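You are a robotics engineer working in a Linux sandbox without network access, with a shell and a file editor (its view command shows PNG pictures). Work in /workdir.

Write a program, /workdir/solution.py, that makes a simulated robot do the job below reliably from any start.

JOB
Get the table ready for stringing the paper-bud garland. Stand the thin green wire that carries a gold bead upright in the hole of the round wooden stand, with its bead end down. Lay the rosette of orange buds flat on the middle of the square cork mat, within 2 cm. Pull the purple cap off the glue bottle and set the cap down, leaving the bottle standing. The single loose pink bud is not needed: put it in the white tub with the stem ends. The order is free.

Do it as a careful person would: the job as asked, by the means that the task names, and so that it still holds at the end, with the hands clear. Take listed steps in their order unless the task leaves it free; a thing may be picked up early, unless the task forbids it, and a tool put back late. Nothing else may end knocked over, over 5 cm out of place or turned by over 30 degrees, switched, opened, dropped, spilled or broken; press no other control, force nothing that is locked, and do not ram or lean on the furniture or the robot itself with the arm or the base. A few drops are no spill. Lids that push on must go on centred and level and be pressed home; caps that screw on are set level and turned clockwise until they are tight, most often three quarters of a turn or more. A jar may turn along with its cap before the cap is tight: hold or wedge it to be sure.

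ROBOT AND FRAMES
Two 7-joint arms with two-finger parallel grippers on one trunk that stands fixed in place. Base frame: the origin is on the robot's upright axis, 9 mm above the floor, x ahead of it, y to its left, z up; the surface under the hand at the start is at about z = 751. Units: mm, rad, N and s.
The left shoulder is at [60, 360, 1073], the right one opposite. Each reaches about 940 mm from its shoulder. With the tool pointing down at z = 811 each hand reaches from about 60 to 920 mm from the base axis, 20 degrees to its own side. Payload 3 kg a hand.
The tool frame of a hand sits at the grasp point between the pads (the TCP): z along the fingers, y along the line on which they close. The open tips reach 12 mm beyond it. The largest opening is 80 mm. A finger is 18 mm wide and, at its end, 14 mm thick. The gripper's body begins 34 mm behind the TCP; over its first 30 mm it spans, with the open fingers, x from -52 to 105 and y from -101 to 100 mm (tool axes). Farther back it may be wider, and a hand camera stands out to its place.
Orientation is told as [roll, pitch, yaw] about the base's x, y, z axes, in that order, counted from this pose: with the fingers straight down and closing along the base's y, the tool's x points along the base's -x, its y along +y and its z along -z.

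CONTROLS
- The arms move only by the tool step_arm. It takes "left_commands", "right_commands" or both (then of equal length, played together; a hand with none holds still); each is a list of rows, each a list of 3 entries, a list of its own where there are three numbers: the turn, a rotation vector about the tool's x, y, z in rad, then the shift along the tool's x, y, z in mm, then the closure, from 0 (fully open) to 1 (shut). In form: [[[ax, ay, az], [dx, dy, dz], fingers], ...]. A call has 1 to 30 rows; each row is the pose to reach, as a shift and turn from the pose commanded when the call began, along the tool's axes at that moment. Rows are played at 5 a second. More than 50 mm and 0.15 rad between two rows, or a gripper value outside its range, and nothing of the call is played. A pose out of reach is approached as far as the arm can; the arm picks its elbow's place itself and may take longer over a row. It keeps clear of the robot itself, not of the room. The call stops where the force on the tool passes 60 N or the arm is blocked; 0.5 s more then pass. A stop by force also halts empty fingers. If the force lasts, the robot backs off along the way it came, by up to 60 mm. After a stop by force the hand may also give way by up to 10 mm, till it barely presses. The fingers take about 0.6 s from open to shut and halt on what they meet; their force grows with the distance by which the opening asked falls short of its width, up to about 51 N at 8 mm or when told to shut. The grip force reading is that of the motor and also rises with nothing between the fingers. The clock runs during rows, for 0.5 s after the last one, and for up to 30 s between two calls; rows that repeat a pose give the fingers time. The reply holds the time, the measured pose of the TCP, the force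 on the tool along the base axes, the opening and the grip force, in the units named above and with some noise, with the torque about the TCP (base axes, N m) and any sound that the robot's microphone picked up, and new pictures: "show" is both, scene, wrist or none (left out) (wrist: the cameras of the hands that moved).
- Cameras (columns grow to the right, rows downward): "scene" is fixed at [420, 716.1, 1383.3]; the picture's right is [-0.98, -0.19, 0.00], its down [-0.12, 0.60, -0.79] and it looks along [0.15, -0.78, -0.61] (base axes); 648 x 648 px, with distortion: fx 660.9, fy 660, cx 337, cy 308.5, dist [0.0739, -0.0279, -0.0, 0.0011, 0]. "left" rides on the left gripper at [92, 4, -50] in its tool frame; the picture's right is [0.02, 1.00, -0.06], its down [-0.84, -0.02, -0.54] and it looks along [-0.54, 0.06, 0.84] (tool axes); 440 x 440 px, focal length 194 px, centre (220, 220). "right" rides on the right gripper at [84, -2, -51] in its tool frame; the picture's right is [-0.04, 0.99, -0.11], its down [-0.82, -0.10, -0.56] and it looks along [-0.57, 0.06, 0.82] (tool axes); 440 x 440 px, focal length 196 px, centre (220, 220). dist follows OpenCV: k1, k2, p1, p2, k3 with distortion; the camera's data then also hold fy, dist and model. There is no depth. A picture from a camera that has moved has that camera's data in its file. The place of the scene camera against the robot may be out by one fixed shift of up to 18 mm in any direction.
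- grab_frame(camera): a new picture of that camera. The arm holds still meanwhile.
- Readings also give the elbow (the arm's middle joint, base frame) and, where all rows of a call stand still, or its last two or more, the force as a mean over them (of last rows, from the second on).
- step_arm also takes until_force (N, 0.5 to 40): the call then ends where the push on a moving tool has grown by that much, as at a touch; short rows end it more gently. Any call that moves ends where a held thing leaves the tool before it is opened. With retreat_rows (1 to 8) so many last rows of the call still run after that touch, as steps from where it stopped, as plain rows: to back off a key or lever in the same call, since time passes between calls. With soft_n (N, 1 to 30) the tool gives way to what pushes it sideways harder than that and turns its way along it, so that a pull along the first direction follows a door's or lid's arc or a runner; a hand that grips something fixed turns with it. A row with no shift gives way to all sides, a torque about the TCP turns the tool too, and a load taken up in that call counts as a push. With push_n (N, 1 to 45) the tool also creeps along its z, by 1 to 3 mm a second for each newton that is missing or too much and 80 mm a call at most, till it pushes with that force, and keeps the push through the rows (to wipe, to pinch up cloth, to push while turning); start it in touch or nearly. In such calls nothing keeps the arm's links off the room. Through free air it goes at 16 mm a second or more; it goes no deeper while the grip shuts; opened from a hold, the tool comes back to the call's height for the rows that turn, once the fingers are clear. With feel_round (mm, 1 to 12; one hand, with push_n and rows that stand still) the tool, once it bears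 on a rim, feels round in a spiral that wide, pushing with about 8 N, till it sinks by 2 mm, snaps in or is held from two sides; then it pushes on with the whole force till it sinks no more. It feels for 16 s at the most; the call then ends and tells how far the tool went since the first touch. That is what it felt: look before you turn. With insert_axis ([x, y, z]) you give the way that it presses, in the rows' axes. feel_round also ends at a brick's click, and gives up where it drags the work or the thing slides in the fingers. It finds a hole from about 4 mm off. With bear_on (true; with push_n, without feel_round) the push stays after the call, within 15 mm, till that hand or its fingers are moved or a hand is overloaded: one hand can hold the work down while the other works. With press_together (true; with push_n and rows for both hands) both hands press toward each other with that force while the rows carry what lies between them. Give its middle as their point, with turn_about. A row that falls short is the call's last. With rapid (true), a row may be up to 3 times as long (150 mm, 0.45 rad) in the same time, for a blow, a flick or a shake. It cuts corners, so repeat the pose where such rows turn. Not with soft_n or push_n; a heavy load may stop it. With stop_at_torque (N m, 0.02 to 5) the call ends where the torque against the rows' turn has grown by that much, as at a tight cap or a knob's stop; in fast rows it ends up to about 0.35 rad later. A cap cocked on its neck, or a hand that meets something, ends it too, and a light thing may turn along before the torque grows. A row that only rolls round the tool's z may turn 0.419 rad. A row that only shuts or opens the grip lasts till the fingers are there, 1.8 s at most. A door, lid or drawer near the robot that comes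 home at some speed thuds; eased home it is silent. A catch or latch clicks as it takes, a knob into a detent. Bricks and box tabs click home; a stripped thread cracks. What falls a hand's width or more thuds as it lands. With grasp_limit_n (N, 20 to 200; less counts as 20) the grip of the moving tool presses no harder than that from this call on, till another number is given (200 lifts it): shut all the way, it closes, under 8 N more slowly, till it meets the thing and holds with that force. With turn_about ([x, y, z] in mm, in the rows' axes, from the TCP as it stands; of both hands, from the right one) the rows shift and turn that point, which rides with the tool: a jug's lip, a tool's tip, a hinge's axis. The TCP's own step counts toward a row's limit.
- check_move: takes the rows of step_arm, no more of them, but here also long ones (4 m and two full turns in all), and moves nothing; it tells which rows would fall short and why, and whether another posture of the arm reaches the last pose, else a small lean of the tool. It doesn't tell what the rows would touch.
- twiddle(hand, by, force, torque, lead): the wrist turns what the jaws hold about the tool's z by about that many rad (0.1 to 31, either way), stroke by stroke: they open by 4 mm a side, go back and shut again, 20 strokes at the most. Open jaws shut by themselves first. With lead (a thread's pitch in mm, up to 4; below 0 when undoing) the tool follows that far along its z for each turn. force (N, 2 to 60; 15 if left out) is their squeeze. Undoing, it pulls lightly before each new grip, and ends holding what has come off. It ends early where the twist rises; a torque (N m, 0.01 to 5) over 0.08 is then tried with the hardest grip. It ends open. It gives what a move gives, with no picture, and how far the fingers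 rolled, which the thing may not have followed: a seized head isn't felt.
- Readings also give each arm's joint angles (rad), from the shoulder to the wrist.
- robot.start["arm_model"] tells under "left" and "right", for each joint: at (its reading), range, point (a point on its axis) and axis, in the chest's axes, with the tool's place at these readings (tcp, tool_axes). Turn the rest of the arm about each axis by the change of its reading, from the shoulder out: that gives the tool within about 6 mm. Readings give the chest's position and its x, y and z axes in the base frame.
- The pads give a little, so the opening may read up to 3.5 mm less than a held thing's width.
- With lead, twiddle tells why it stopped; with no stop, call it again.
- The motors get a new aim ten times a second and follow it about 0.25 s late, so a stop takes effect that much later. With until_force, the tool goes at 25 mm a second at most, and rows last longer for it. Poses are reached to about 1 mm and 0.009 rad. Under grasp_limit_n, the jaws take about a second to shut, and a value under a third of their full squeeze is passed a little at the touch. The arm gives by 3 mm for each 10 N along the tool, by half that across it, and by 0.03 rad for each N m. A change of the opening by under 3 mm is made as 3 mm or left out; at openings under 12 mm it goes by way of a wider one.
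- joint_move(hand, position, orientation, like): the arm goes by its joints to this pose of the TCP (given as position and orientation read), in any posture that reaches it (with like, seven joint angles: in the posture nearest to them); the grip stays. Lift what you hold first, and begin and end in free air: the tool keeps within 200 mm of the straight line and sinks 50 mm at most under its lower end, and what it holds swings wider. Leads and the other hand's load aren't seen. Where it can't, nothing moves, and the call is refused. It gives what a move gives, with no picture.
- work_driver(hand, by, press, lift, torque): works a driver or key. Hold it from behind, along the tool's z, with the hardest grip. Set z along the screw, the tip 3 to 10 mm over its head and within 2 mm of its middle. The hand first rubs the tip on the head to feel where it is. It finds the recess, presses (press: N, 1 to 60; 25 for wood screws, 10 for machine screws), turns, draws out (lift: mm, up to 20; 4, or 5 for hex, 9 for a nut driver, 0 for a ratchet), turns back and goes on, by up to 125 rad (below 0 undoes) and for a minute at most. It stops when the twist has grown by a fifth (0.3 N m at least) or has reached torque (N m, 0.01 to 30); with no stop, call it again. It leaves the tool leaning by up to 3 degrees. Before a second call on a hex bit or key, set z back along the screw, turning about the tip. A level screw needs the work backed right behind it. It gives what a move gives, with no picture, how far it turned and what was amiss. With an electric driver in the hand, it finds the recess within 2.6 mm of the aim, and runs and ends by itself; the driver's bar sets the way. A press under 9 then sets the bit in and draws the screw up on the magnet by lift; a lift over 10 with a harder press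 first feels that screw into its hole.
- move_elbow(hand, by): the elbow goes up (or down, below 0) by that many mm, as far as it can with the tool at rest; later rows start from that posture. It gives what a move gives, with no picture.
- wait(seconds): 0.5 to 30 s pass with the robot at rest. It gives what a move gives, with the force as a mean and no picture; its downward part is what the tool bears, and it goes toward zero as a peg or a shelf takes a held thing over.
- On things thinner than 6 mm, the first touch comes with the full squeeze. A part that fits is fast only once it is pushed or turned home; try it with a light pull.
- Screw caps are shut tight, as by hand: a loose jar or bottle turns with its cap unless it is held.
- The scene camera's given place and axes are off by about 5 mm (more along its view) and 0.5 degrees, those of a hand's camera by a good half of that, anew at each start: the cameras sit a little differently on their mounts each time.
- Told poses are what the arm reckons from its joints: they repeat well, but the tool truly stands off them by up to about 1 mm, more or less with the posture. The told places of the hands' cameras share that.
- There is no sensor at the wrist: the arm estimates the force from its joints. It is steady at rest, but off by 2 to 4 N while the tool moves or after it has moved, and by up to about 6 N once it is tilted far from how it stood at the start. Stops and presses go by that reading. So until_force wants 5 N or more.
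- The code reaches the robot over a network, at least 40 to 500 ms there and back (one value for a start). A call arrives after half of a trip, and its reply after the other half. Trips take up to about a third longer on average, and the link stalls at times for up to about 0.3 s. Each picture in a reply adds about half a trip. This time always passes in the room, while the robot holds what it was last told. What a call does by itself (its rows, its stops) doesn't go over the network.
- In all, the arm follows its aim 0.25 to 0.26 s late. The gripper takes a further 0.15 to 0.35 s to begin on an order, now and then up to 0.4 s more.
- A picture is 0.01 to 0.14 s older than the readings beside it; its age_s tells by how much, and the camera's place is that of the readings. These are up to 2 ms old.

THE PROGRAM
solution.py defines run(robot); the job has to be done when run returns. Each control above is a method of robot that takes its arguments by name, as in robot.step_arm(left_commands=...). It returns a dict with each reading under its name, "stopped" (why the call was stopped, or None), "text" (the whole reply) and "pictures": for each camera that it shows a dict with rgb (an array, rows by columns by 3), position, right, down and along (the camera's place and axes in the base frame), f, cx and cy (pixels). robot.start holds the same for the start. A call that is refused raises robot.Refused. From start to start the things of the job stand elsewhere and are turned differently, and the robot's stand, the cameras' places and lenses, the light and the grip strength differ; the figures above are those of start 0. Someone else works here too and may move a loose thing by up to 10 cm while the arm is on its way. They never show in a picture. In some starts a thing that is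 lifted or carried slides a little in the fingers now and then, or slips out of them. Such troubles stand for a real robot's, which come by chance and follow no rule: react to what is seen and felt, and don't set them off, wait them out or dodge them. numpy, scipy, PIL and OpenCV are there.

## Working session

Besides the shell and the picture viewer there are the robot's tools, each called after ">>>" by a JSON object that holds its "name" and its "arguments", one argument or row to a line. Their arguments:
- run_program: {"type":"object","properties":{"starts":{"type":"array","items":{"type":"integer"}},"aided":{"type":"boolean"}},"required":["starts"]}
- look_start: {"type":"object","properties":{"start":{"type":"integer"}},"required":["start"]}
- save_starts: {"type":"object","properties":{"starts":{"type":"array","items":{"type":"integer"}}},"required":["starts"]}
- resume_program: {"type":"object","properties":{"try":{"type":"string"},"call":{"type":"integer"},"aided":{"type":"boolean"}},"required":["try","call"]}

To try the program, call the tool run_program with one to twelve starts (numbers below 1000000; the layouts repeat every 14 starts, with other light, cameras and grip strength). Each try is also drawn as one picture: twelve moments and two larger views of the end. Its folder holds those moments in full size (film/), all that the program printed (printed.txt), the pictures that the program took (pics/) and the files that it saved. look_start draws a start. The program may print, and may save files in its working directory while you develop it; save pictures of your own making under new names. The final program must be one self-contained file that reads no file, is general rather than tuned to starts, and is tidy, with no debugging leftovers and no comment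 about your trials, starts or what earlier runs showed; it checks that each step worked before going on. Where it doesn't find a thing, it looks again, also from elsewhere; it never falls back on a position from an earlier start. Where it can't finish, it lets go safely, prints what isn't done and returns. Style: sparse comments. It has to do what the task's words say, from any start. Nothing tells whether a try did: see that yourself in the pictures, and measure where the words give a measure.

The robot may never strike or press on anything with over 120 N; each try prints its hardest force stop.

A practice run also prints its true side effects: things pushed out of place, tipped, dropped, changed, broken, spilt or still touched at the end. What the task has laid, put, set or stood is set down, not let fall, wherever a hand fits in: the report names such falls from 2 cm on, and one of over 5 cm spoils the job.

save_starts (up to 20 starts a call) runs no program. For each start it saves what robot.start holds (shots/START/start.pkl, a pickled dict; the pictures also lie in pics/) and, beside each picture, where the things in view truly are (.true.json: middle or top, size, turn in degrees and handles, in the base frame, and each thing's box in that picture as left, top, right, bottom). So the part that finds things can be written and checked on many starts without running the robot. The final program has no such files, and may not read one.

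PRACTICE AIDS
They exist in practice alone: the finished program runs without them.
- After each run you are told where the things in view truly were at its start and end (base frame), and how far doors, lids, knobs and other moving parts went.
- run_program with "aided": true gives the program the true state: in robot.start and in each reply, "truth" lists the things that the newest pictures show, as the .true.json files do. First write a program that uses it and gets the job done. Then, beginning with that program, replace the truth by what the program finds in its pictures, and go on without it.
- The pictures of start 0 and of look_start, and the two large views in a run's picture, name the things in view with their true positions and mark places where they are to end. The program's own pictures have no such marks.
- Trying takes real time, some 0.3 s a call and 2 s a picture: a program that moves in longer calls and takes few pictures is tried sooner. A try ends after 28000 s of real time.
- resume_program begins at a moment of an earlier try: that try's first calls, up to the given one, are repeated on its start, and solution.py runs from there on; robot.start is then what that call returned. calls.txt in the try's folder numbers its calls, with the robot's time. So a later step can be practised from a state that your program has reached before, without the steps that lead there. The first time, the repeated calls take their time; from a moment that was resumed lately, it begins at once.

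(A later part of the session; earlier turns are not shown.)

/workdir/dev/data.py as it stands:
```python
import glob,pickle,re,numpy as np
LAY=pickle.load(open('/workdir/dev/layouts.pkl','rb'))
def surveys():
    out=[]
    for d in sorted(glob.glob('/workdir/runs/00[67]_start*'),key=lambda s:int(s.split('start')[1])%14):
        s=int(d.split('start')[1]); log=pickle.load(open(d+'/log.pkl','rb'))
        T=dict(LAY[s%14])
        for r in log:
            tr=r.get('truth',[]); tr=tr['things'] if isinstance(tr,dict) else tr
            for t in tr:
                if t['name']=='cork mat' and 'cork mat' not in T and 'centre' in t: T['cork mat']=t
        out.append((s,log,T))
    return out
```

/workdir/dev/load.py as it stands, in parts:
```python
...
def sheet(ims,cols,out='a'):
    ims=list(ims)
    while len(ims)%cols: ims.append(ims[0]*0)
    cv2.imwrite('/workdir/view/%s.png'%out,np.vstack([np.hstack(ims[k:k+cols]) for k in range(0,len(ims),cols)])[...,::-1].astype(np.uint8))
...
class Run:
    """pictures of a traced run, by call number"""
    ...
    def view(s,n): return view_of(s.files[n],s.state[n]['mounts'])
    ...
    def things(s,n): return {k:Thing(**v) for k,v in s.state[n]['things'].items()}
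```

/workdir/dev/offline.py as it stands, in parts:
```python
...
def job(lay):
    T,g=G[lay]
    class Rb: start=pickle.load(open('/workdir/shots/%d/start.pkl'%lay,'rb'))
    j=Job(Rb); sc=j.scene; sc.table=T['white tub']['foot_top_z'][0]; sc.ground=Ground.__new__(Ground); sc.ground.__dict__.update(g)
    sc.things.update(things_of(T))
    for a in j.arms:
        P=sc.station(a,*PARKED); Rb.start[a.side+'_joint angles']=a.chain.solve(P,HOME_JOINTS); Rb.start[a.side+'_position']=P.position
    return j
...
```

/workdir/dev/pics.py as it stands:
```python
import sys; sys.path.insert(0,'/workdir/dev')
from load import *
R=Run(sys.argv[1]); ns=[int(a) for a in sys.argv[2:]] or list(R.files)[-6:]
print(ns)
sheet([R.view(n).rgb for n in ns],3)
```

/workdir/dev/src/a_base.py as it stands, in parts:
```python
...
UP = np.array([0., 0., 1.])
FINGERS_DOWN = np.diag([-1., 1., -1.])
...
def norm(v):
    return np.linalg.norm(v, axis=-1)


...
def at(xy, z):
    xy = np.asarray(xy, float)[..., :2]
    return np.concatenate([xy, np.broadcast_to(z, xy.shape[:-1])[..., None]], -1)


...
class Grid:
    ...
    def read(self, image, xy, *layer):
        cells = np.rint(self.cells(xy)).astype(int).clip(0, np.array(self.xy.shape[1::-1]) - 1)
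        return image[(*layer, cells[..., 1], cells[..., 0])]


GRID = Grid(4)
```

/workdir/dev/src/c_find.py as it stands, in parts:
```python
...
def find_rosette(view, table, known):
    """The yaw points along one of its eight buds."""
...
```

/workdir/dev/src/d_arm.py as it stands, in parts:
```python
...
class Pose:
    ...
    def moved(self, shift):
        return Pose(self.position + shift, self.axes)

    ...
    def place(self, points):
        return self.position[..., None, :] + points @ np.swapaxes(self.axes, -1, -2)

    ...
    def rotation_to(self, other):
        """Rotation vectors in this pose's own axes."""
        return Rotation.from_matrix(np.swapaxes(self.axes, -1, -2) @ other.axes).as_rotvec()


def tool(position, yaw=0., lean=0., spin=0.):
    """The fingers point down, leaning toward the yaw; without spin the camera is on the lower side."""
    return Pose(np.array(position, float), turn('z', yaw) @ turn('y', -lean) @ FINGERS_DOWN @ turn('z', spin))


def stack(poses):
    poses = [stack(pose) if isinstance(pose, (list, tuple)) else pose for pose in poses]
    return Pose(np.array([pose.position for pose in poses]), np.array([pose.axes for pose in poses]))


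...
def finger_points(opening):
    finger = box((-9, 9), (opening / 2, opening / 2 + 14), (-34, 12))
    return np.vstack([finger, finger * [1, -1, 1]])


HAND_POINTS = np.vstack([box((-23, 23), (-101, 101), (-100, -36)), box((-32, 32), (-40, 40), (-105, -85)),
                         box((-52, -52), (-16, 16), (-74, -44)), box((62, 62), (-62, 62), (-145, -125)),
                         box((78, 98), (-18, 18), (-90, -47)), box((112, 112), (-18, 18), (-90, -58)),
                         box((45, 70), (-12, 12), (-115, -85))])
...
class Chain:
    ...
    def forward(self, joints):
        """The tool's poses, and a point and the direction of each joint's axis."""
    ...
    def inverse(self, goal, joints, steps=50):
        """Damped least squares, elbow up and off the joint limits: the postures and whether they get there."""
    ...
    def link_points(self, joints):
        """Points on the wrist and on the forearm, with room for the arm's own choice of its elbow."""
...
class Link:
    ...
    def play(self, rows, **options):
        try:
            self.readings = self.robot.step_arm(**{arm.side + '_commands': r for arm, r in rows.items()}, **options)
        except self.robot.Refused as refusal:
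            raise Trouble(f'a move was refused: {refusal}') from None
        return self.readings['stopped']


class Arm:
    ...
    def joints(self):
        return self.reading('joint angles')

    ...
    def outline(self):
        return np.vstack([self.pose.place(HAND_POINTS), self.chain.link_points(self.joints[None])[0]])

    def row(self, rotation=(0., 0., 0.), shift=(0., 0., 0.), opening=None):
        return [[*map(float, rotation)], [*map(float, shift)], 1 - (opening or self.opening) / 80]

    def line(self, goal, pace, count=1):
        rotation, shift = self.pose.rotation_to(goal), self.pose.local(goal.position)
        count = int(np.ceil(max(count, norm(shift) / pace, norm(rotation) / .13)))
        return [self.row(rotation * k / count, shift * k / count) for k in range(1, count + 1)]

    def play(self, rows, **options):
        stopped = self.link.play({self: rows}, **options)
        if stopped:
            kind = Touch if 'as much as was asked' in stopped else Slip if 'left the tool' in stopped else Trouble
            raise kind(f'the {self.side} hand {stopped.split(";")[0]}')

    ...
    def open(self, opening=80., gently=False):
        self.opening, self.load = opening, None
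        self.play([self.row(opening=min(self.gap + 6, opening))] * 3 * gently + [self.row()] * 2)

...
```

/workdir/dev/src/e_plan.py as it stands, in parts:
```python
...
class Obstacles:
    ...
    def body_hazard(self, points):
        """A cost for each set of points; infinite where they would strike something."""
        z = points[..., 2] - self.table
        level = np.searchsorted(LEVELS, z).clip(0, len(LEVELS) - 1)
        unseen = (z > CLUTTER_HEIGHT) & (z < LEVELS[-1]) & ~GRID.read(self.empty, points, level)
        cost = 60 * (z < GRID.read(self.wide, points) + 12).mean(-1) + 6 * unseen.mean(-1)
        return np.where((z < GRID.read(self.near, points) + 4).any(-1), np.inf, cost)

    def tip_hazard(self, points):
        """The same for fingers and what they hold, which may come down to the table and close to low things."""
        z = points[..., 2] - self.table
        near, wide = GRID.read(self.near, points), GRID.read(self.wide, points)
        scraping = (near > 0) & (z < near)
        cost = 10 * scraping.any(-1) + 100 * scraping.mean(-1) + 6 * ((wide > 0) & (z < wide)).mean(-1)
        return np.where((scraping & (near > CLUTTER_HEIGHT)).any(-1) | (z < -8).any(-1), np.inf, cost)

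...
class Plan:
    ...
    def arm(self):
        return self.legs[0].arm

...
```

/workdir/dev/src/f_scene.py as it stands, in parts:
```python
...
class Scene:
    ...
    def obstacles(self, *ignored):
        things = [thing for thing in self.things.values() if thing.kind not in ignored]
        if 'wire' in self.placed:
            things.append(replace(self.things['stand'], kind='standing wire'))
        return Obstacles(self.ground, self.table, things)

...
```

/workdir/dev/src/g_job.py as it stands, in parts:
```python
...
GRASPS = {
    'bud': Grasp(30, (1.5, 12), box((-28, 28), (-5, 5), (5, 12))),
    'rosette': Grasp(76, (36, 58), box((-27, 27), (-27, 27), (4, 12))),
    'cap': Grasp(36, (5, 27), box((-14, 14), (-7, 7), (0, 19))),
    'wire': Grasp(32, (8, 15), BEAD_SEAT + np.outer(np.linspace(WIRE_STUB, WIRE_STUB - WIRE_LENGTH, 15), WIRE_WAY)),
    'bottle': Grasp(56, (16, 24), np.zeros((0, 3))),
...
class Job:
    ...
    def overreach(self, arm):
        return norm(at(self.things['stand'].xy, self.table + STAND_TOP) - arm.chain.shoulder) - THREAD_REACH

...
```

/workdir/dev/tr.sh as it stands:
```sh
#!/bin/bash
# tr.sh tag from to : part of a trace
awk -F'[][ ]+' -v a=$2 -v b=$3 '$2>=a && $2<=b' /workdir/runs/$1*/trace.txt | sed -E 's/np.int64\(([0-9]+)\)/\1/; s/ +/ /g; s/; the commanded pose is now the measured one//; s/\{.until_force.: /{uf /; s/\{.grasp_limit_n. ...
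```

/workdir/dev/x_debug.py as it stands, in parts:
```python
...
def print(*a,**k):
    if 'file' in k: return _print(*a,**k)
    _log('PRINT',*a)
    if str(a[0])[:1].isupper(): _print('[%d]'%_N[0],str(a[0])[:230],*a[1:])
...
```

```bash
cd /workdir; cat > /tmp/a.py <<'E'
import sys; sys.path.insert(0,'/workdir/dev')
from offline import *
for lay in range(14):
    j=job(lay); print(lay,j.table,j.things['stand'].xy,[round(j.overreach(a)+932) for a in j.arms],'bottle',j.things['bottle'].xy,'wire',j.things['wire'].xy,'mat',j.things['mat'].xy,'tub',j.things['tub'].xy,'ros',j.things['rosette'].xy,'bud',j.things['bud'].xy.round())
E
python /tmp/a.py; grep -h -A9 ">> draw_stand_nearer" runs/02[0-9]*/trace.txt | grep -c drawing; for d in runs/02[0-9]*; do grep -H -B3 -A6 "grasp_limit_n': 20" $d/trace.txt | grep -E "gap (4|5|6|7)[0-9]\.|truth stand|locate stand" | grep -B3 -A3 -E "20\} .*gap (40|6)" | cut -c1-170; done | head -60
```

```text
0 751.0 [920. -63.] [1002, 956] bottle [809. -97.] wire [517.9   80.29] mat [670. -25.] tub [713. 153.] ros [568. -71.] bud [489. 324.]
1 764.0 [857.  15.] [913, 925] bottle [ 749. -305.] wire [468.06  96.06] mat [612.  15.] tub [639. 212.] ros [391. -43.] bud [421. 315.]
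2 766.0 [912. -39.] [981, 952] bottle [ 717. -255.] wire [506.53  49.87] mat [672. -60.] tub [729. 119.] ros [372. -15.] bud [604. 358.]
3 765.0 [825. -27.] [902, 880] bottle [ 672. -166.] wire [497.72  81.6 ] mat [670.  22.] tub [699. 212.] ros [ 592. -114.] bud [500. 386.]
4 766.0 [915.  20.] [961, 976] bottle [ 643. -230.] wire [528.9  55. ] mat [690. -24.] tub [713. 152.] ros [449. -54.] bud [607. 251.]
5 768.0 [585. -78.] [738, 657] bottle [493. -19.] wire [445.76 135.49] mat [617.  85.] tub [649. 270.] ros [356.  35.] bud [512. 296.]
6 755.0 [ 686. -168.] [869, 716] bottle [ 704. -327.] wire [438.33  60.85] mat [620. -48.] tub [651. 140.] ros [448. -36.] bud [533. 238.]
7 766.0 [793. -48.] [884, 844] bottle [ 470. -207.] wire [390.47 -38.73] mat [ 561. -119.] tub [574.  59.] ros [ 403. -100.] bud [447. 152.]
8 766.0 [892.  59.] [928, 973] bottle [ 562. -259.] wire [395.06  39.06] mat [573. -63.] tub [627. 129.] ros [381. 126.] bud [400. 240.]
9 760.0 [ 604. -267.] [878, 621] bottle [520. -74.] wire [496.12   4.43] mat [630. -95.] tub [675.  89.] ros [ 420. -132.] bud [553. 303.]
10 768.0 [938. 143.] [946, 1049] bottle [ 612. -124.] wire [521.68  95.24] mat [687.  11.] tub [709. 190.] ros [586.   7.] bud [574. 216.]
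11 760.0 [843. -60.] [933, 886] bottle [ 600. -110.] wire [429.35  74.53] mat [594.  10.] tub [626. 215.] ros [ 397. -120.] bud [534. 333.]
12 761.0 [851.  52.] [895, 936] bottle [ 752. -287.] wire [506.99 136.75] mat [658.  70.] tub [673. 289.] ros [443.  11.] bud [386. 442.]
13 768.0 [ 516. -205.] [777, 556] bottle [ 807. -136.] wire [344.21  -2.8 ] mat [506. -81.] tub [541. 100.] ros [ 345. -230.] bud [500. 212.]
19
runs/027_start4/trace.txt-[ 17    30]   < locate stand ([913.6, 19.5], 0.0, 0, 1.0) (0.1s)
runs/027_start4/trace.txt:[ 20    34] l 4 {'grasp_limit_n': 20} [892.2  28.5 795.6] gap 61.3 21.8 F [ 2.7  0.4 -0.2] q [ 0.2  1.5  0.3  0.6 -0.5  0.3 -2.9] 
runs/027_start4/trace.txt-[ 20    34]    truth stand [915.0, 20.0, 780.0] -118.0 0 
runs/027_start4/trace.txt-[ 21    39] l 12  [864.9  39.9 795.7] gap 61.3 21.7 F [ 2.3 -1.2  1. ] q [ 0.2  1.3  0.2  1.  -0.6  0.1 -2.8] 
runs/027_start4/trace.txt-[ 21    39]    truth stand [887.0, 32.0, 780.0] -118.0 0 
runs/028_start0/trace.txt-[315   592]   < locate stand ([920.4, -62.9], 0.0, 0, 1.0) (0.1s)
runs/028_start0/trace.txt-[316   593] r 4  [881.6 -77.  804. ] gap 79.9 0.1 F [-0.7 -0.6  2.3] q [ 0.2  1.3  0.2  1.  -0.4  0.3 -2.9] 
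runs/028_start0/trace.txt-[317   595] r 8 {'until_force': 10} [897.7 -70.3 779.5] gap 79.9 0.0 F [-0.1 -0.4  3.4] q [ 0.2  1.5  0.2  0.7 -0.4  0.4 -3. ] 
runs/028_start0/trace.txt:[318   598] r 4 {'grasp_limit_n': 20} [897.7 -70.5 779.4] gap 40.0 0.1 F [-0.1 -0.3  3.5] q [ 0.2  1.5  0.2  0.7 -0.4  0.4 -3. ] 
runs/028_start0/trace.txt-[318   598]    truth stand [952.0, -52.0, 765.0] 113.0 0 
runs/028_start0/trace.txt-[319   599] r 5  [897.7 -70.5 779.3] gap 70.0 0.1 F [-0.2 -0.3  3.5] q [ 0.2  1.5  0.2  0.7 -0.4  0.4 -3. ] 
runs/028_start0/trace.txt-[320   601] r 4  [872.3 -79.6 816.3] gap 70.0 0.1 F [-0.6 -0.3  1.7] q [ 0.2  1.2  0.2  1.1 -0.4  0.2 -2.9] 
runs/028_start2/trace.txt-[137   278]   < locate stand ([911.7, -39.8], 0.0, 0, 1.0) (0.0s)
runs/028_start2/trace.txt-[138   279] r 4  [878.9 -51.9 815.5] gap 79.9 0.1 F [-0.6 -1.   2.4] q [ 0.4  1.2 -0.1  1.   0.2  0.1 -3.3] 
runs/028_start2/trace.txt-[139   281] r 7 {'until_force': 10} [898.1 -44.9 793.1] gap 79.9 0.1 F [-0.9 -0.3  1.9] q [ 0.4  1.5 -0.1  0.7  0.2  0.3 -3.2] 
runs/028_start2/trace.txt:[140   283] r 4 {'grasp_limit_n': 20} [898.2 -44.8 793.4] gap 65.2 16.7 F [-0.7 -0.3  1.9] q [ 0.4  1.5 -0.1  0.7  0.2  0.3 -3.2] 
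runs/028_start2/trace.txt-[140   283]    truth stand [912.0, -39.0, 781.0] 3.0 0 
runs/028_start2/trace.txt-[141   286] r 10  [874.2 -54.3 794.4] gap 65.2 16.1 F [ 0.8 -1.1  0.6] q [ 0.4  1.3 -0.   1.   0.2  0.1 -3.3] 
runs/028_start2/trace.txt-[141   286]    truth stand [888.0, -49.0, 782.0] 3.0 0 
```

```bash
cd /workdir && python dev/pics.py 028_start0 295 315 329
```

```text
[295, 315, 329]
```

View /workdir/view/a.png

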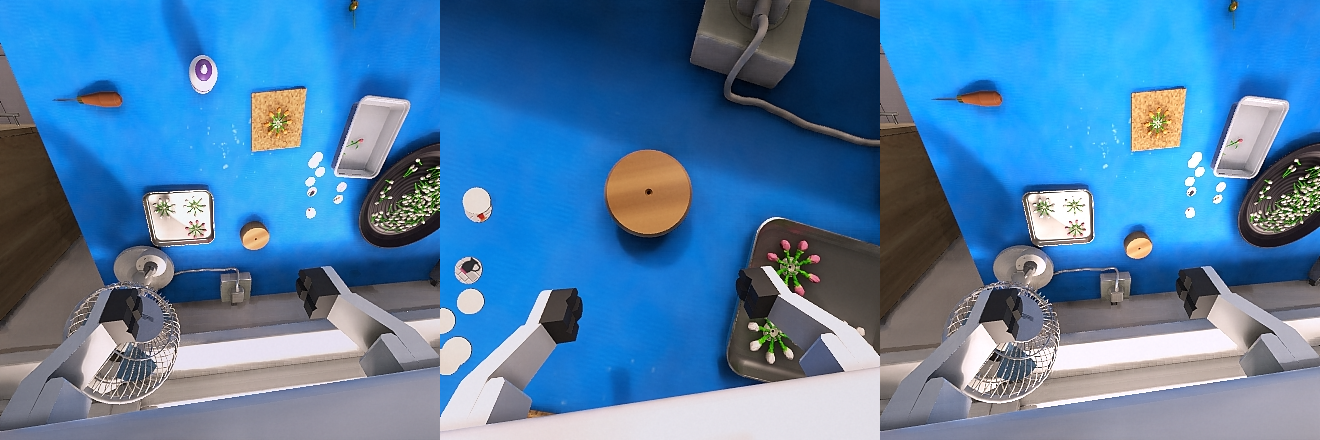

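```bash
cd /workdir && cat dev/mk.py; python - <<'E'
import pickle
L=pickle.load(open('dev/layouts.pkl','rb'))
T=L[0] if isinstance(L,(dict,list)) else None
for k,v in T.items(): print(k,v.get('centre'),v.get('size'),v.get('yaw'))
for l in (0,2,4,10): print(l,L[l]['wire stand'])
E
cat > dev/x_reach.py <<'E'
np.set_printoptions(precision=2, suppress=True, linewidth=200)
def run(robot):
    j=Job(robot); arm=j.arms[0]; sh=arm.chain.shoulder
    def pose(d,lean=60,el=83):
        v=np.array([np.sin(np.radians(el))*np.cos(-.38),np.sin(np.radians(el))*np.sin(-.38),-np.cos(np.radians(el))])
        return tool(sh+d*v,np.degrees(-.38),lean,180)
    def rpy(P): return Rotation.from_matrix(P.axes@FINGERS_DOWN.T).as_euler('xyz').tolist()
    like=[.2,1.2,.2,1.1,-.4,.2,-2.9]
    print(sh)
    for d in (900,930,938,941,943,945,946,947,948,950):
        P=pose(d)
        try:
            r=robot.joint_move(hand='left',position=P.position.tolist(),orientation=rpy(P),like=like); j.link.readings=r
            like=arm.joints.tolist()
            print(d,round(norm(arm.pose.position-sh),1),arm.joints,arm.pose.rotation_to(P),r['stopped'],r['left_contact_force'])
        except robot.Refused as e: print(d,'refused',str(e)[:200])
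    r=arm.link.play({arm:[arm.row(opening=60)]*4}); print('shut',r,round(norm(arm.pose.position-sh),1),arm.joints)
    for d in (915,936,940,944,950,960,980):
        P=pose(d); r=arm.link.play({arm:arm.line(P,3)+arm.line(P,3)[-1:]*3}); print('step',d,r,round(norm(arm.pose.position-sh),1),arm.joints,arm.pose.rotation_to(P))
    print(j.link.readings['text'])
E
python dev/mk.py x_reach
```

```text
import sys,glob
src=''.join(open(f).read() for f in sorted(glob.glob('/workdir/dev/src/*.py')))
for t in sys.argv[1:]:
    if t!='final': src+='\n\n'+open('/workdir/dev/'+t+'.py').read()
open('/workdir/solution.py','w').write(src)
print(len(src.splitlines()),'lines')
garland wire [477.0, 67.0, 755.0] [12.0, 12.0, 140.0] -72.0
wire stand [920.0, -63.0, 765.0] [70.0, 70.0, 28.0] 115.0
bud rosette [568.0, -71.0, 755.0] [53.0, 53.0, 8.0] -78.0
glue bottle [809.0, -97.0, 813.0] [39.0, 39.0, 124.0] 62.0
dyed paper bud [493.0, 314.0, 754.0] [33.0, 7.0, 7.0] -68.0
white tub [713.0, 153.0, 767.0] [102.0, 145.0, 32.0] -98.0
awl [618.0, -356.0, 758.0] [120.0, 22.0, 22.0] -92.0
glue cap [809.0, -97.0, 867.0] [13.0, 11.0, 24.0] 62.0
desk fan vanes [970.0, -326.0, 942.0] None None
cork mat [670.0, -25.0, 754.0] [100.0, 100.0, 6.0] -88.0
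steel tray [857.0, -234.0, 758.0] [150.0, 140.0, 14.0] -92.0
medium-stemmed paper bud [769.0, 307.0, 759.0] [29.0, 7.0, 7.0] 57.0
long-stemmed paper bud [788.0, 290.0, 758.0] [31.0, 7.0, 7.0] -17.0
steel dish [686.0, 518.0, 764.0] [91.0, 89.0, 26.0] -92.0
0 {'name': 'wire stand', 'centre': [920.0, -63.0, 765.0], 'size': [70.0, 70.0, 28.0], 'yaw': 115.0, 'tilt': 0, 'foot_top_z': [751.0, 779.0], 'box': [99, 261, 147, 299]}
2 {'name': 'wire stand', 'centre': [912.0, -39.0, 780.0], 'size': [70.0, 70.0, 28.0], 'yaw': 3.0, 'tilt': 0, 'foot_top_z': [766.0, 794.0], 'box': [325, 520, 381, 584]}
4 {'name': 'wire stand', 'centre': [915.0, 20.0, 780.0], 'size': [70.0, 70.0, 28.0], 'yaw': -117.0, 'tilt': 0, 'foot_top_z': [766.0, 794.0], 'box': [133, 531, 213, 613]}
10 {'name': 'wire stand', 'centre': [938.0, 143.0, 782.0], 'size': [70.0, 70.0, 28.0], 'yaw': 125.0, 'tilt': 0, 'foot_top_z': [768.0, 796.0], 'box': [257, 518, 317, 584]}
1560 lines
```

>>> {"name": "run_program", "arguments": {
  "starts": [4],
  "aided": true
}}

```text
start 4: the program ran to its end; ended at 26 s after 18 calls; force stops 0; side effects: none; picture: runs/029_start4/film.png
truly, at the start (base frame, mm): garland wire middle [486.0, 52.0, 770.0], turned -86.0 degrees; wire stand middle [915.0, 20.0, 780.0], turned -117.0 degrees; bud rosette middle [449.0, -54.0, 770.0], turned 6.0 degrees; cork mat top [690.0, -24.0, 772.0], turned -98.0 degrees; glue bottle middle [643.0, -230.0, 828.0], turned 83.0 degrees; dyed paper bud middle [601.0, 242.0, 769.0], turned -126.0 degrees; white tub middle [713.0, 152.0, 782.0], turned -90.0 degrees; glue cap middle [643.0, -230.0, 882.0], turned 83.0 degrees; awl middle [661.0, -370.0, 774.0], turned -88.0 degrees; bud rosette middle [864.0, -265.0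, 774.0], turned -71.0 degrees; bud rosette middle [860.0, -199.0, 774.0], turned -88.0 degrees; cork mat middle [690.0, -24.0, 769.0], turned -95.0 degrees; medium-stemmed paper bud middle [762.0, 302.0, 774.0], turned 62.0 degrees; steel tray middle [891.0, -231.0, 773.0], turned -88.0 degrees; long-stemmed paper bud middle [782.0, 287.0, 774.0], turned -12.0 degrees; medium-stemmed paper bud middle [786.0, 294.0, 774.0], turned -32.0 degrees
truly, at the end (base frame, mm): garland wire middle [486.0, 52.0, 770.0], turned -86.0 degrees; wire stand middle [915.0, 20.0, 780.0], turned -117.0 degrees; bud rosette middle [449.0, -54.0, 770.0], turned 6.0 degrees; cork mat top [690.0, -24.0, 772.0], turned -98.0 degrees; glue bottle middle [643.0, -230.0, 828.0], turned 83.0 degrees; dyed paper bud middle [601.0, 242.0, 769.0], turned -126.0 degrees; white tub middle [713.0, 152.0, 782.0], turned -90.0 degrees; glue cap middle [643.0, -230.0, 882.0], turned 83.0 degrees; printed card disc middle [840.0, 51.0, 767.0], turned -77.0 degrees; white card disc middle [830.0, 46.0, 767.0], turned -97.0 degrees; printed card disc middle [834.0, 77.0, 767.0], turned -71.0 degrees; printed card disc middle [814.0, 62.0, 767.0], turned -43.0 degrees; white card disc middle [809.0, 61.0, 767.0], turned -43.0 degrees; printed card disc middle [834.0, 106.0, 767.0], turned -88.0 degrees; white card disc middle [852.0, 139.0, 767.0], turned -102.0 degrees; white card disc middle [782.0, 90.0, 767.0], turned -88.0 degrees
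[  60.   359.9 1072.9]
900 900.1 [ 0.33  1.06 -0.02  1.13 -0.49 -0.11 -2.67] [-0.  0.  0.] None [3.4, 0.7, -0.4]
930 929.7 [ 0.3   1.23  0.09  0.85 -0.36  0.03 -2.88] [-0.  0.  0.] None [3.0, 0.0, -0.5]
938 937.6 [ 0.3   1.3   0.13  0.71 -0.35  0.09 -2.92] [-0.  0.  0.] None [1.6, -0.3, 0.1]
941 940.9 [ 0.3   1.34  0.15  0.64 -0.34  0.12 -2.95] [-0.  0.  0.] None [1.9, 0.5, 0.0]
943 942.9 [ 0.31  1.39  0.17  0.56 -0.33  0.15 -2.97] [-0.  0.  0.] None [3.7, 0.0, 0.3]
945 944.2 [ 0.37  1.42  0.04  0.49 -0.07  0.18 -3.1 ] [-0.  0.  0.] None [2.9, 0.5, 0.4]
946 944.3 [ 0.37  1.43  0.04  0.49 -0.07  0.18 -3.1 ] [-0.  0.  0.] None [2.7, 0.6, 0.1]
947 refused it found no way there; nothing moved
948 refused it found no way there; nothing moved
950 refused it found no way there; nothing moved
shut None 944.3 [ 0.37  1.43  0.04  0.49 -0.07  0.18 -3.1 ]
step 915 None 914.4 [ 0.38  1.12  0.01  1.05 -0.01 -0.07 -3.13] [ 0. -0.  0.]
step 936 None 935.8 [ 0.37  1.27  0.02  0.77 -0.03  0.05 -3.14] [ 0.   -0.   -0.01]
step 940 None 940.4 [ 0.38  1.33  0.    0.68 -0.02  0.09 -3.12] [-0. -0. -0.]
step 944 None 944.0 [ 0.38  1.41  0.01  0.51 -0.02  0.17 -3.13] [-0.  0.  0.]
step 950 None 944.2 [ 0.38  1.42  0.01  0.5  -0.01  0.18 -3.13] [-0.    0.    0.01]
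step 960 None 944.2 [ 0.38  1.43  0.    0.48 -0.01  0.19 -3.13] [-0.  0.  0.]
step 980 None 944.1 [ 0.38  1.43  0.    0.48 -0.01  0.19 -3.13] [-0.  0.  0.]
t: 25.9
left_position: [930.2, 12.2, 958.1]
left_orientation: [0.007, 1.044, 2.77]
left_contact_force: [3.5, 0.3, -0.6]
left_moment: [-0.16, 0.11, -0.3]
left_finger_gap: 80.0
left_grasp_force: 0.1
left_joint angles: [0.38, 1.428, 0.0, 0.483, -0.005, 0.187, -3.133]
left_elbow: [361.3, 240.0, 1037.0]
left hand out of reach, approached as far as the arm can: row 2 (row 2: the arm is stretched; short by 6.0 mm and 0.0 rad)
right_position: [582.9, -295.2, 1024.9]
right_orientation: [0.0, 0.0, 0.0]
right_contact_force: [-1.5, -1.8, 0.2]
right_moment: [0.16, -0.18, 0.01]
right_finger_gap: 80.0
right_grasp_force: 0.0
right_joint angles: [0.077, -0.01, 0.047, 2.206, 0.0, 0.944, 0.122]
right_elbow: [139.0, -350.2, 1390.0]
left joints allow a turn about the tool's z of: [0.524, -5.236]
chest position: [-0.0, -0.1, 1072.9]
chest axes: [[1.0, 0.0, 0.0], [0.0, 1.0, 0.0], [0.0, 0.0, 1.0]]
```

```bash
cd /workdir
cat > /tmp/a.py <<'E'
import sys; sys.path.insert(0,'/workdir/dev')
from load import *
ims=[]
for tag in ('028_start0','028_start2','028_start9','028_start13'):
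    R=Run(tag); ns=[n for n in R.files if 'rosette' in R.state[n]['things'] and 'mat' in R.state[n]['things'] and norm(R.state[n]['things']['rosette']['xy']-R.state[n]['things']['mat']['xy'])<20]
    for n in ns[:7]:
        v=R.view(n); th=R.things(n); t=R.state[n]['table']; m=th['mat']
        g=np.stack(np.meshgrid(*[np.linspace(-55,55,190)]*2),-1)+m.xy
        ims.append(v.read(v.rgb,at(g,t+10)))
        green = cv2.GaussianBlur(v.read(v.green, at(GRID.xy, t + 6)), (0, 0), 9 / GRID.step)
        print(tag,n,'green',GRID.read(green,m.xy).round(2),[(s.xy.round(1),round(s.score,2)) for s in find_rosette(v,t,th) if norm(s.xy-m.xy)<60])
sheet(ims,7)
E
python /tmp/a.py
```

```text
028_start0 67 green 0.33 [(array([669.8, -26.2]), np.float32(0.31))]
028_start0 68 green 0.32 [(array([669.8, -26.2]), np.float32(0.32))]
028_start0 70 green 0.32 [(array([668.5, -26.2]), np.float32(0.24))]
028_start0 73 green 0.1 [(array([675.8, -39.4]), np.float32(0.0))]
028_start0 74 green 0.14 [(array([671.9, -31.9]), np.float32(0.27))]
028_start0 76 green 0.07 [(array([664. , -24.5]), np.float32(0.0))]
028_start0 77 green 0.18 [(array([669.8, -28. ]), np.float32(0.44))]
028_start2 73 green 0.38 [(array([670.8, -59.6]), np.float32(0.47))]
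028_start2 74 green 0.39 [(array([670.8, -59.6]), np.float32(0.49))]
028_start2 77 green 0.09 [(array([671.5, -61. ]), np.float32(0.18))]
028_start2 78 green 0.2 [(array([671.7, -61.4]), np.float32(0.23))]
028_start2 80 green 0.2 [(array([670.6, -60.5]), np.float32(0.42))]
028_start2 81 green 0.27 [(array([670.6, -60. ]), np.float32(0.38))]
028_start2 85 green 0.44 [(array([672.4, -61.2]), np.float32(0.69))]
028_start9 75 green 0.39 [(array([628.2, -95.2]), np.float32(0.9))]
028_start9 76 green 0.39 [(array([627.2, -96. ]), np.float32(0.65))]
028_start9 80 green 0.29 [(array([627.6, -95. ]), np.float32(0.4))]
028_start9 81 green 0.3 [(array([628.5, -96.4]), np.float32(0.37))]
028_start9 83 green 0.39 [(array([628. , -93.3]), np.float32(0.49))]
028_start9 84 green 0.34 [(array([626.2, -94.6]), np.float32(0.51))]
028_start9 89 green 0.13 [(array([627.5, -92.8]), np.float32(0.19))]
028_start13 68 green 0.39 [(array([504. , -80.1]), np.float32(0.58))]
028_start13 69 green 0.4 [(array([504. , -80.1]), np.float32(0.59))]
028_start13 73 green 0.22 [(array([504.8, -80. ]), np.float32(0.49))]
028_start13 74 green 0.53 [(array([502.6, -82.7]), np.float32(0.0))]
028_start13 76 green 0.34 [(array([506.2, -79.6]), np.float32(0.79))]
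028_start13 77 green 0.17 [(array([503.8, -81.8]), np.float32(0.07))]
028_start13 81 green 0.0 []
```

View /workdir/view/a.png

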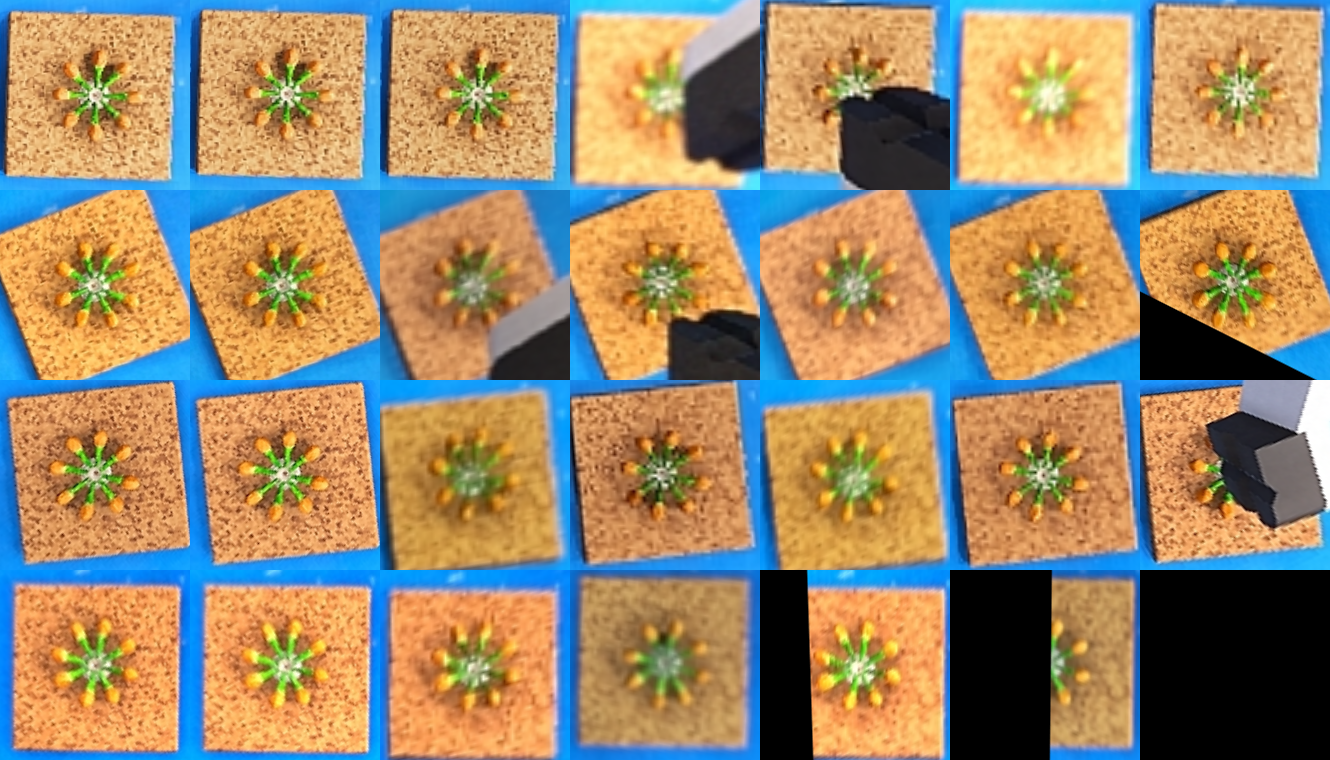

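```bash
cd /workdir && ls runs/028_start0; grep -ih "side eff" -r runs/028_start0/*.txt | head -3; dev/tr.sh 028_start13 76 112 | grep -v "truth\|locate [mtswr]\|locate bud"; cat > /tmp/a.py <<'E'
import sys; sys.path.insert(0,'/workdir/dev')
from offline import *
R=Run('028_start0'); j=job(0); n=261
j.link.readings=R.state[n]['readings']; j.things.update(R.things(n))
arm,other=j.arms[1],j.arms[0]
print('now dist',cKDTree(other.outline()).query(arm.outline())[0].min())
goal=np.array([0.9, 0.5, -0.4, 2.4, 2.2, -0.3, -0.9]); print(arm.joints, arm.chain.forward(goal[None])[0].position)
ob=j.scene.obstacles(); tips=np.vstack([finger_points(11),GRASPS['cap'].points])
ch=arm.chain; ends=np.array([arm.joints,goal]); poses=ch.forward(ends)[0]; nb=cKDTree(other.outline())
for height in 62+np.array([0,40,90,150,220,300]):
    lift=np.maximum(ob.table+height-poses.position[:,2],0); raised,reached=ch.inverse(poses.moved(np.outer(lift,UP)),ends,25)
    raised=np.where((reached&(lift>0))[:,None],raised,ends); stops=[ends[0],*raised,ends[1]]
    joints=np.vstack([np.linspace(a,b,int(abs(a-b).max()/.006)+2) for a,b in zip(stops,stops[1:])]); path=ch.forward(joints)[0]
    u=np.minimum(norm(path.position-poses.position[0]),norm(path.position-poses.position[1]))>15; c=np.flatnonzero(u)[::4]
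    body=np.concatenate([path[c].place(HAND_POINTS),ch.link_points(joints[c])],1); ahead=path[c].place(tips)
    print(height,reached,np.flatnonzero(~np.isfinite(ob.body_hazard(body))),np.flatnonzero(ob.tip_hazard(ahead)>=10),ahead[...,2].min()-ob.table,nb.query(body[:,::3])[0].min(),len(c))
E
python /tmp/a.py
```

```text
calls.txt
film
film.png
pics
printed.txt
solution.py
state.pkl
trace.txt
78 l 11 [ 400.3 429.8 1087. ] gap 80.0 0.1 F [1. 0.6 0.5] 
78 r 11 [ 401.3 -430.8 1087.6] gap 80.0 0.0 F [-1.1 0.8 0.3] 
78 < locate bottle ([807.6, -135.8], 0.0, 0, 0.84) (0.1s)
78 >> uncap
78 < uncapping_plan None (0.1s)
78 < uncapping_plan ('left', 56.1, 176, [0.4, 1.0, 0.0, 1.2, 1.6, 1.4, 0.9]) (1.9s)
78 >> carry_bottle
78 < carrying_plan ('right', 28.1, 12, [0.3, 0.9, 0.0, 0.9, -0.0, 1.3, 0.3]) (0.3s)
79 r 15 [ 808.6 -138. 966.9] gap 56.1 0.0 F [-1. -0.6 0.9] 
80 r 2 [ 807.7 -135.3 965.6] gap 56.1 0.0 F [-0.6 0.5 0.8] 
81 < locate bottle ([809.3, -136.2], 0.0, 0, 0.79) (0.0s)
82 r 3 [ 808.8 -136.1 919.8] gap 56.1 0.0 F [-0.8 -0.9 0.7] 
83 < locate bottle ([808.5, -135.9], 0.0, 0, 0.69) (0.0s)
84 r 8 {uf 8} [ 808.8 -136.5 871.3] gap 56.1 0.0 F [ 0.1 -0.4 1.1] 
85 r 4 {gl 30} [ 808.7 -135.6 871.1] gap 21.0 27.1 F [-0.3 -0.2 0.8] 
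86 r 3 [ 808.5 -136.2 882.5] gap 21.0 26.9 F [-0.8 1.3 -1.1] 
87 r 8 [ 699.8 -160. 881.9] gap 21.0 27.0 F [-0.3 -0.2 1.3] 
88 r 2 [ 699.9 -159.9 882.5] gap 21.0 27.5 F [-0.5 -0.4 1.2] 
89 r 9 {uf 5} [ 700.3 -159.9 871. ] gap 21.0 26.9 F [-0.7 -0.2 1.4] TOUCH
89 < touch_down right 0.4 (4.0s)
90 r 5 [ 700.3 -159.9 870.9] gap 55.9 0.0 F [-0.7 -0.2 1.7] 
91 r 6 [ 699.8 -159.7 966.6] gap 55.9 0.1 F [-0.7 -0.8 -0.1] 
92 < locate bottle ([698.6, -159.7], 0.0, 0, 0.8) (0.0s)
92 < uncapping_plan None (0.2s)
92 PRINT Could not take the cap off the bottle: the bottle is out of reach.
92 >> recover
92 >> survey
93 r 12 [ 400.6 -431.1 1085.5] gap 79.8 0.0 F [ 0.8 -0.6 1.7] 
94 l 8 [ 519.7 189.9 1038.5] gap 80.0 0.1 F [ 0.7 -0.5 0.9] 
94 r 8 [ 519.3 -189.8 1039.4] gap 79.8 0.0 F [-1.2 -1.2 0.5] 
97 l 6 [ 720.7 170.2 1118.1] gap 80.0 0.1 F [1.2 0. 0. ] 
97 r 6 [ 720. -169.9 1118.6] gap 79.8 0.0 F [-0.4 -0.6 0.8] 
100 l 11 [ 399.8 430. 1087.4] gap 80.0 0.1 F [ 0.2 -0.4 0. ] 
100 r 11 [ 398.9 -428.9 1087.1] gap 79.8 0.0 F [-0.4 -0.5 0.3] 
100 < locate bottle ([698.1, -159.3], 0.0, 0, 0.96) (0.2s)
100 >> uncap
100 < uncapping_plan ('left', 23.6, 2, [0.4, 1.0, 0.0, 1.3, 1.6, 1.4, 0.9]) (0.1s)
100 < uncapping_plan ('left', 23.6, 2, [0.4, 1.0, 0.0, 1.3, 1.6, 1.4, 0.9]) (0.2s)
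101 l 20 [709.9 -98.2 946.6] gap 80.0 0.0 F [-1.9 0.6 -0.2] 
102 l 2 [708.1 -99. 946.9] gap 80.0 0.0 F [-1.6 1.6 0.6] 
103 < locate bottle ([699.2, -161.9], 0.0, 0, 0.94) (0.1s)
104 l 4 [ 710.3 -100.3 834.7] gap 80.0 0.1 F [-0.8 1.3 0. ] 
105 < locate bottle ([699.1, -160.7], 0.0, 0, 0.58) (0.1s)
106 l 7 {uf 10} [ 699.6 -158.8 832. ] gap 80.0 0.1 F [0.2 3.1 0.1] 
107 l 4 {gl 30} [ 699.6 -158.8 832.3] gap 35.9 26.3 F [-0.6 2.5 0. ] 
107 >> pull_cap left right
108 r 15 [ 695.9 -174.9 957.5] gap 35.9 0.2 F [-0.7 -0.5 1.9] 
109 r 2 [ 695.7 -178.3 956.3] gap 35.9 0.2 F [-0.5 -0.3 1.2] 
110 r 10 {uf 10} [ 699.7 -160.2 890. ] gap 35.9 0.0 F [ 0.4 -1.2 0.8] 
111 r 4 {gl 30} [ 699.5 -160.2 890.1] gap 10.7 27.1 F [-0.2 -0.6 1.1] 
111 < cap_rest_plan right ('right', 26.5, 7, [-0.0, 0.4, 0.0, 2.2, 0.4, 0.9, -2.7]) (0.3s)
112 r 17 [ 699.6 -160.4 922.3] gap 10.7 27.1 F [-0.2 0.7 -0.3] heard: pop
now dist 42.710106374401285
[ 0.28  0.31 -0.01  2.15  0.69  0.72 -1.92] [[ 459.1  -316.39  809.66]]
62 [ True  True] [14 15 16 17 18 19 20 21 22 23 24 25 26 27 28 29 30 31 32 33 34 35 36 37 38] [ 0  1  2  3  4  5  6  7  8  9 10 11 12 13 14 15 16 17 18 19 20 21 22 23 24 25 26 27] 37.331179594966784 18.347844090779645 50
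102 [ True  True] [] [ 0  1  2  3  4  5  6  7  8  9 10 11 12 13 14 15 16 17 18 19 20 21 22 23 24 25] 52.396728519105864 13.230112177044875 59
152 [ True  True] [] [0 1] 51.85142858169172 34.47751429945472 75
212 [ True False] [37 41 42 43 44 45 46 47 48 49 50 51 52 53] [23 24 25 26 27 28 29 30 31 32 33 34 35 36 37 38 39 40 41] 35.59210171195082 6.85084201950941 64
282 [ True False] [62 63 64 65 66 67] [42 43 44 45 46 47 48 49 50 51 52 53 54 55 56] 36.231395898845676 6.398658406277993 77
362 [ True False] [72 73 74 75 76 77] [58 59 60 61 62 63 64 65 66 67 68] 36.808323933364136 10.031177435803764 86
```

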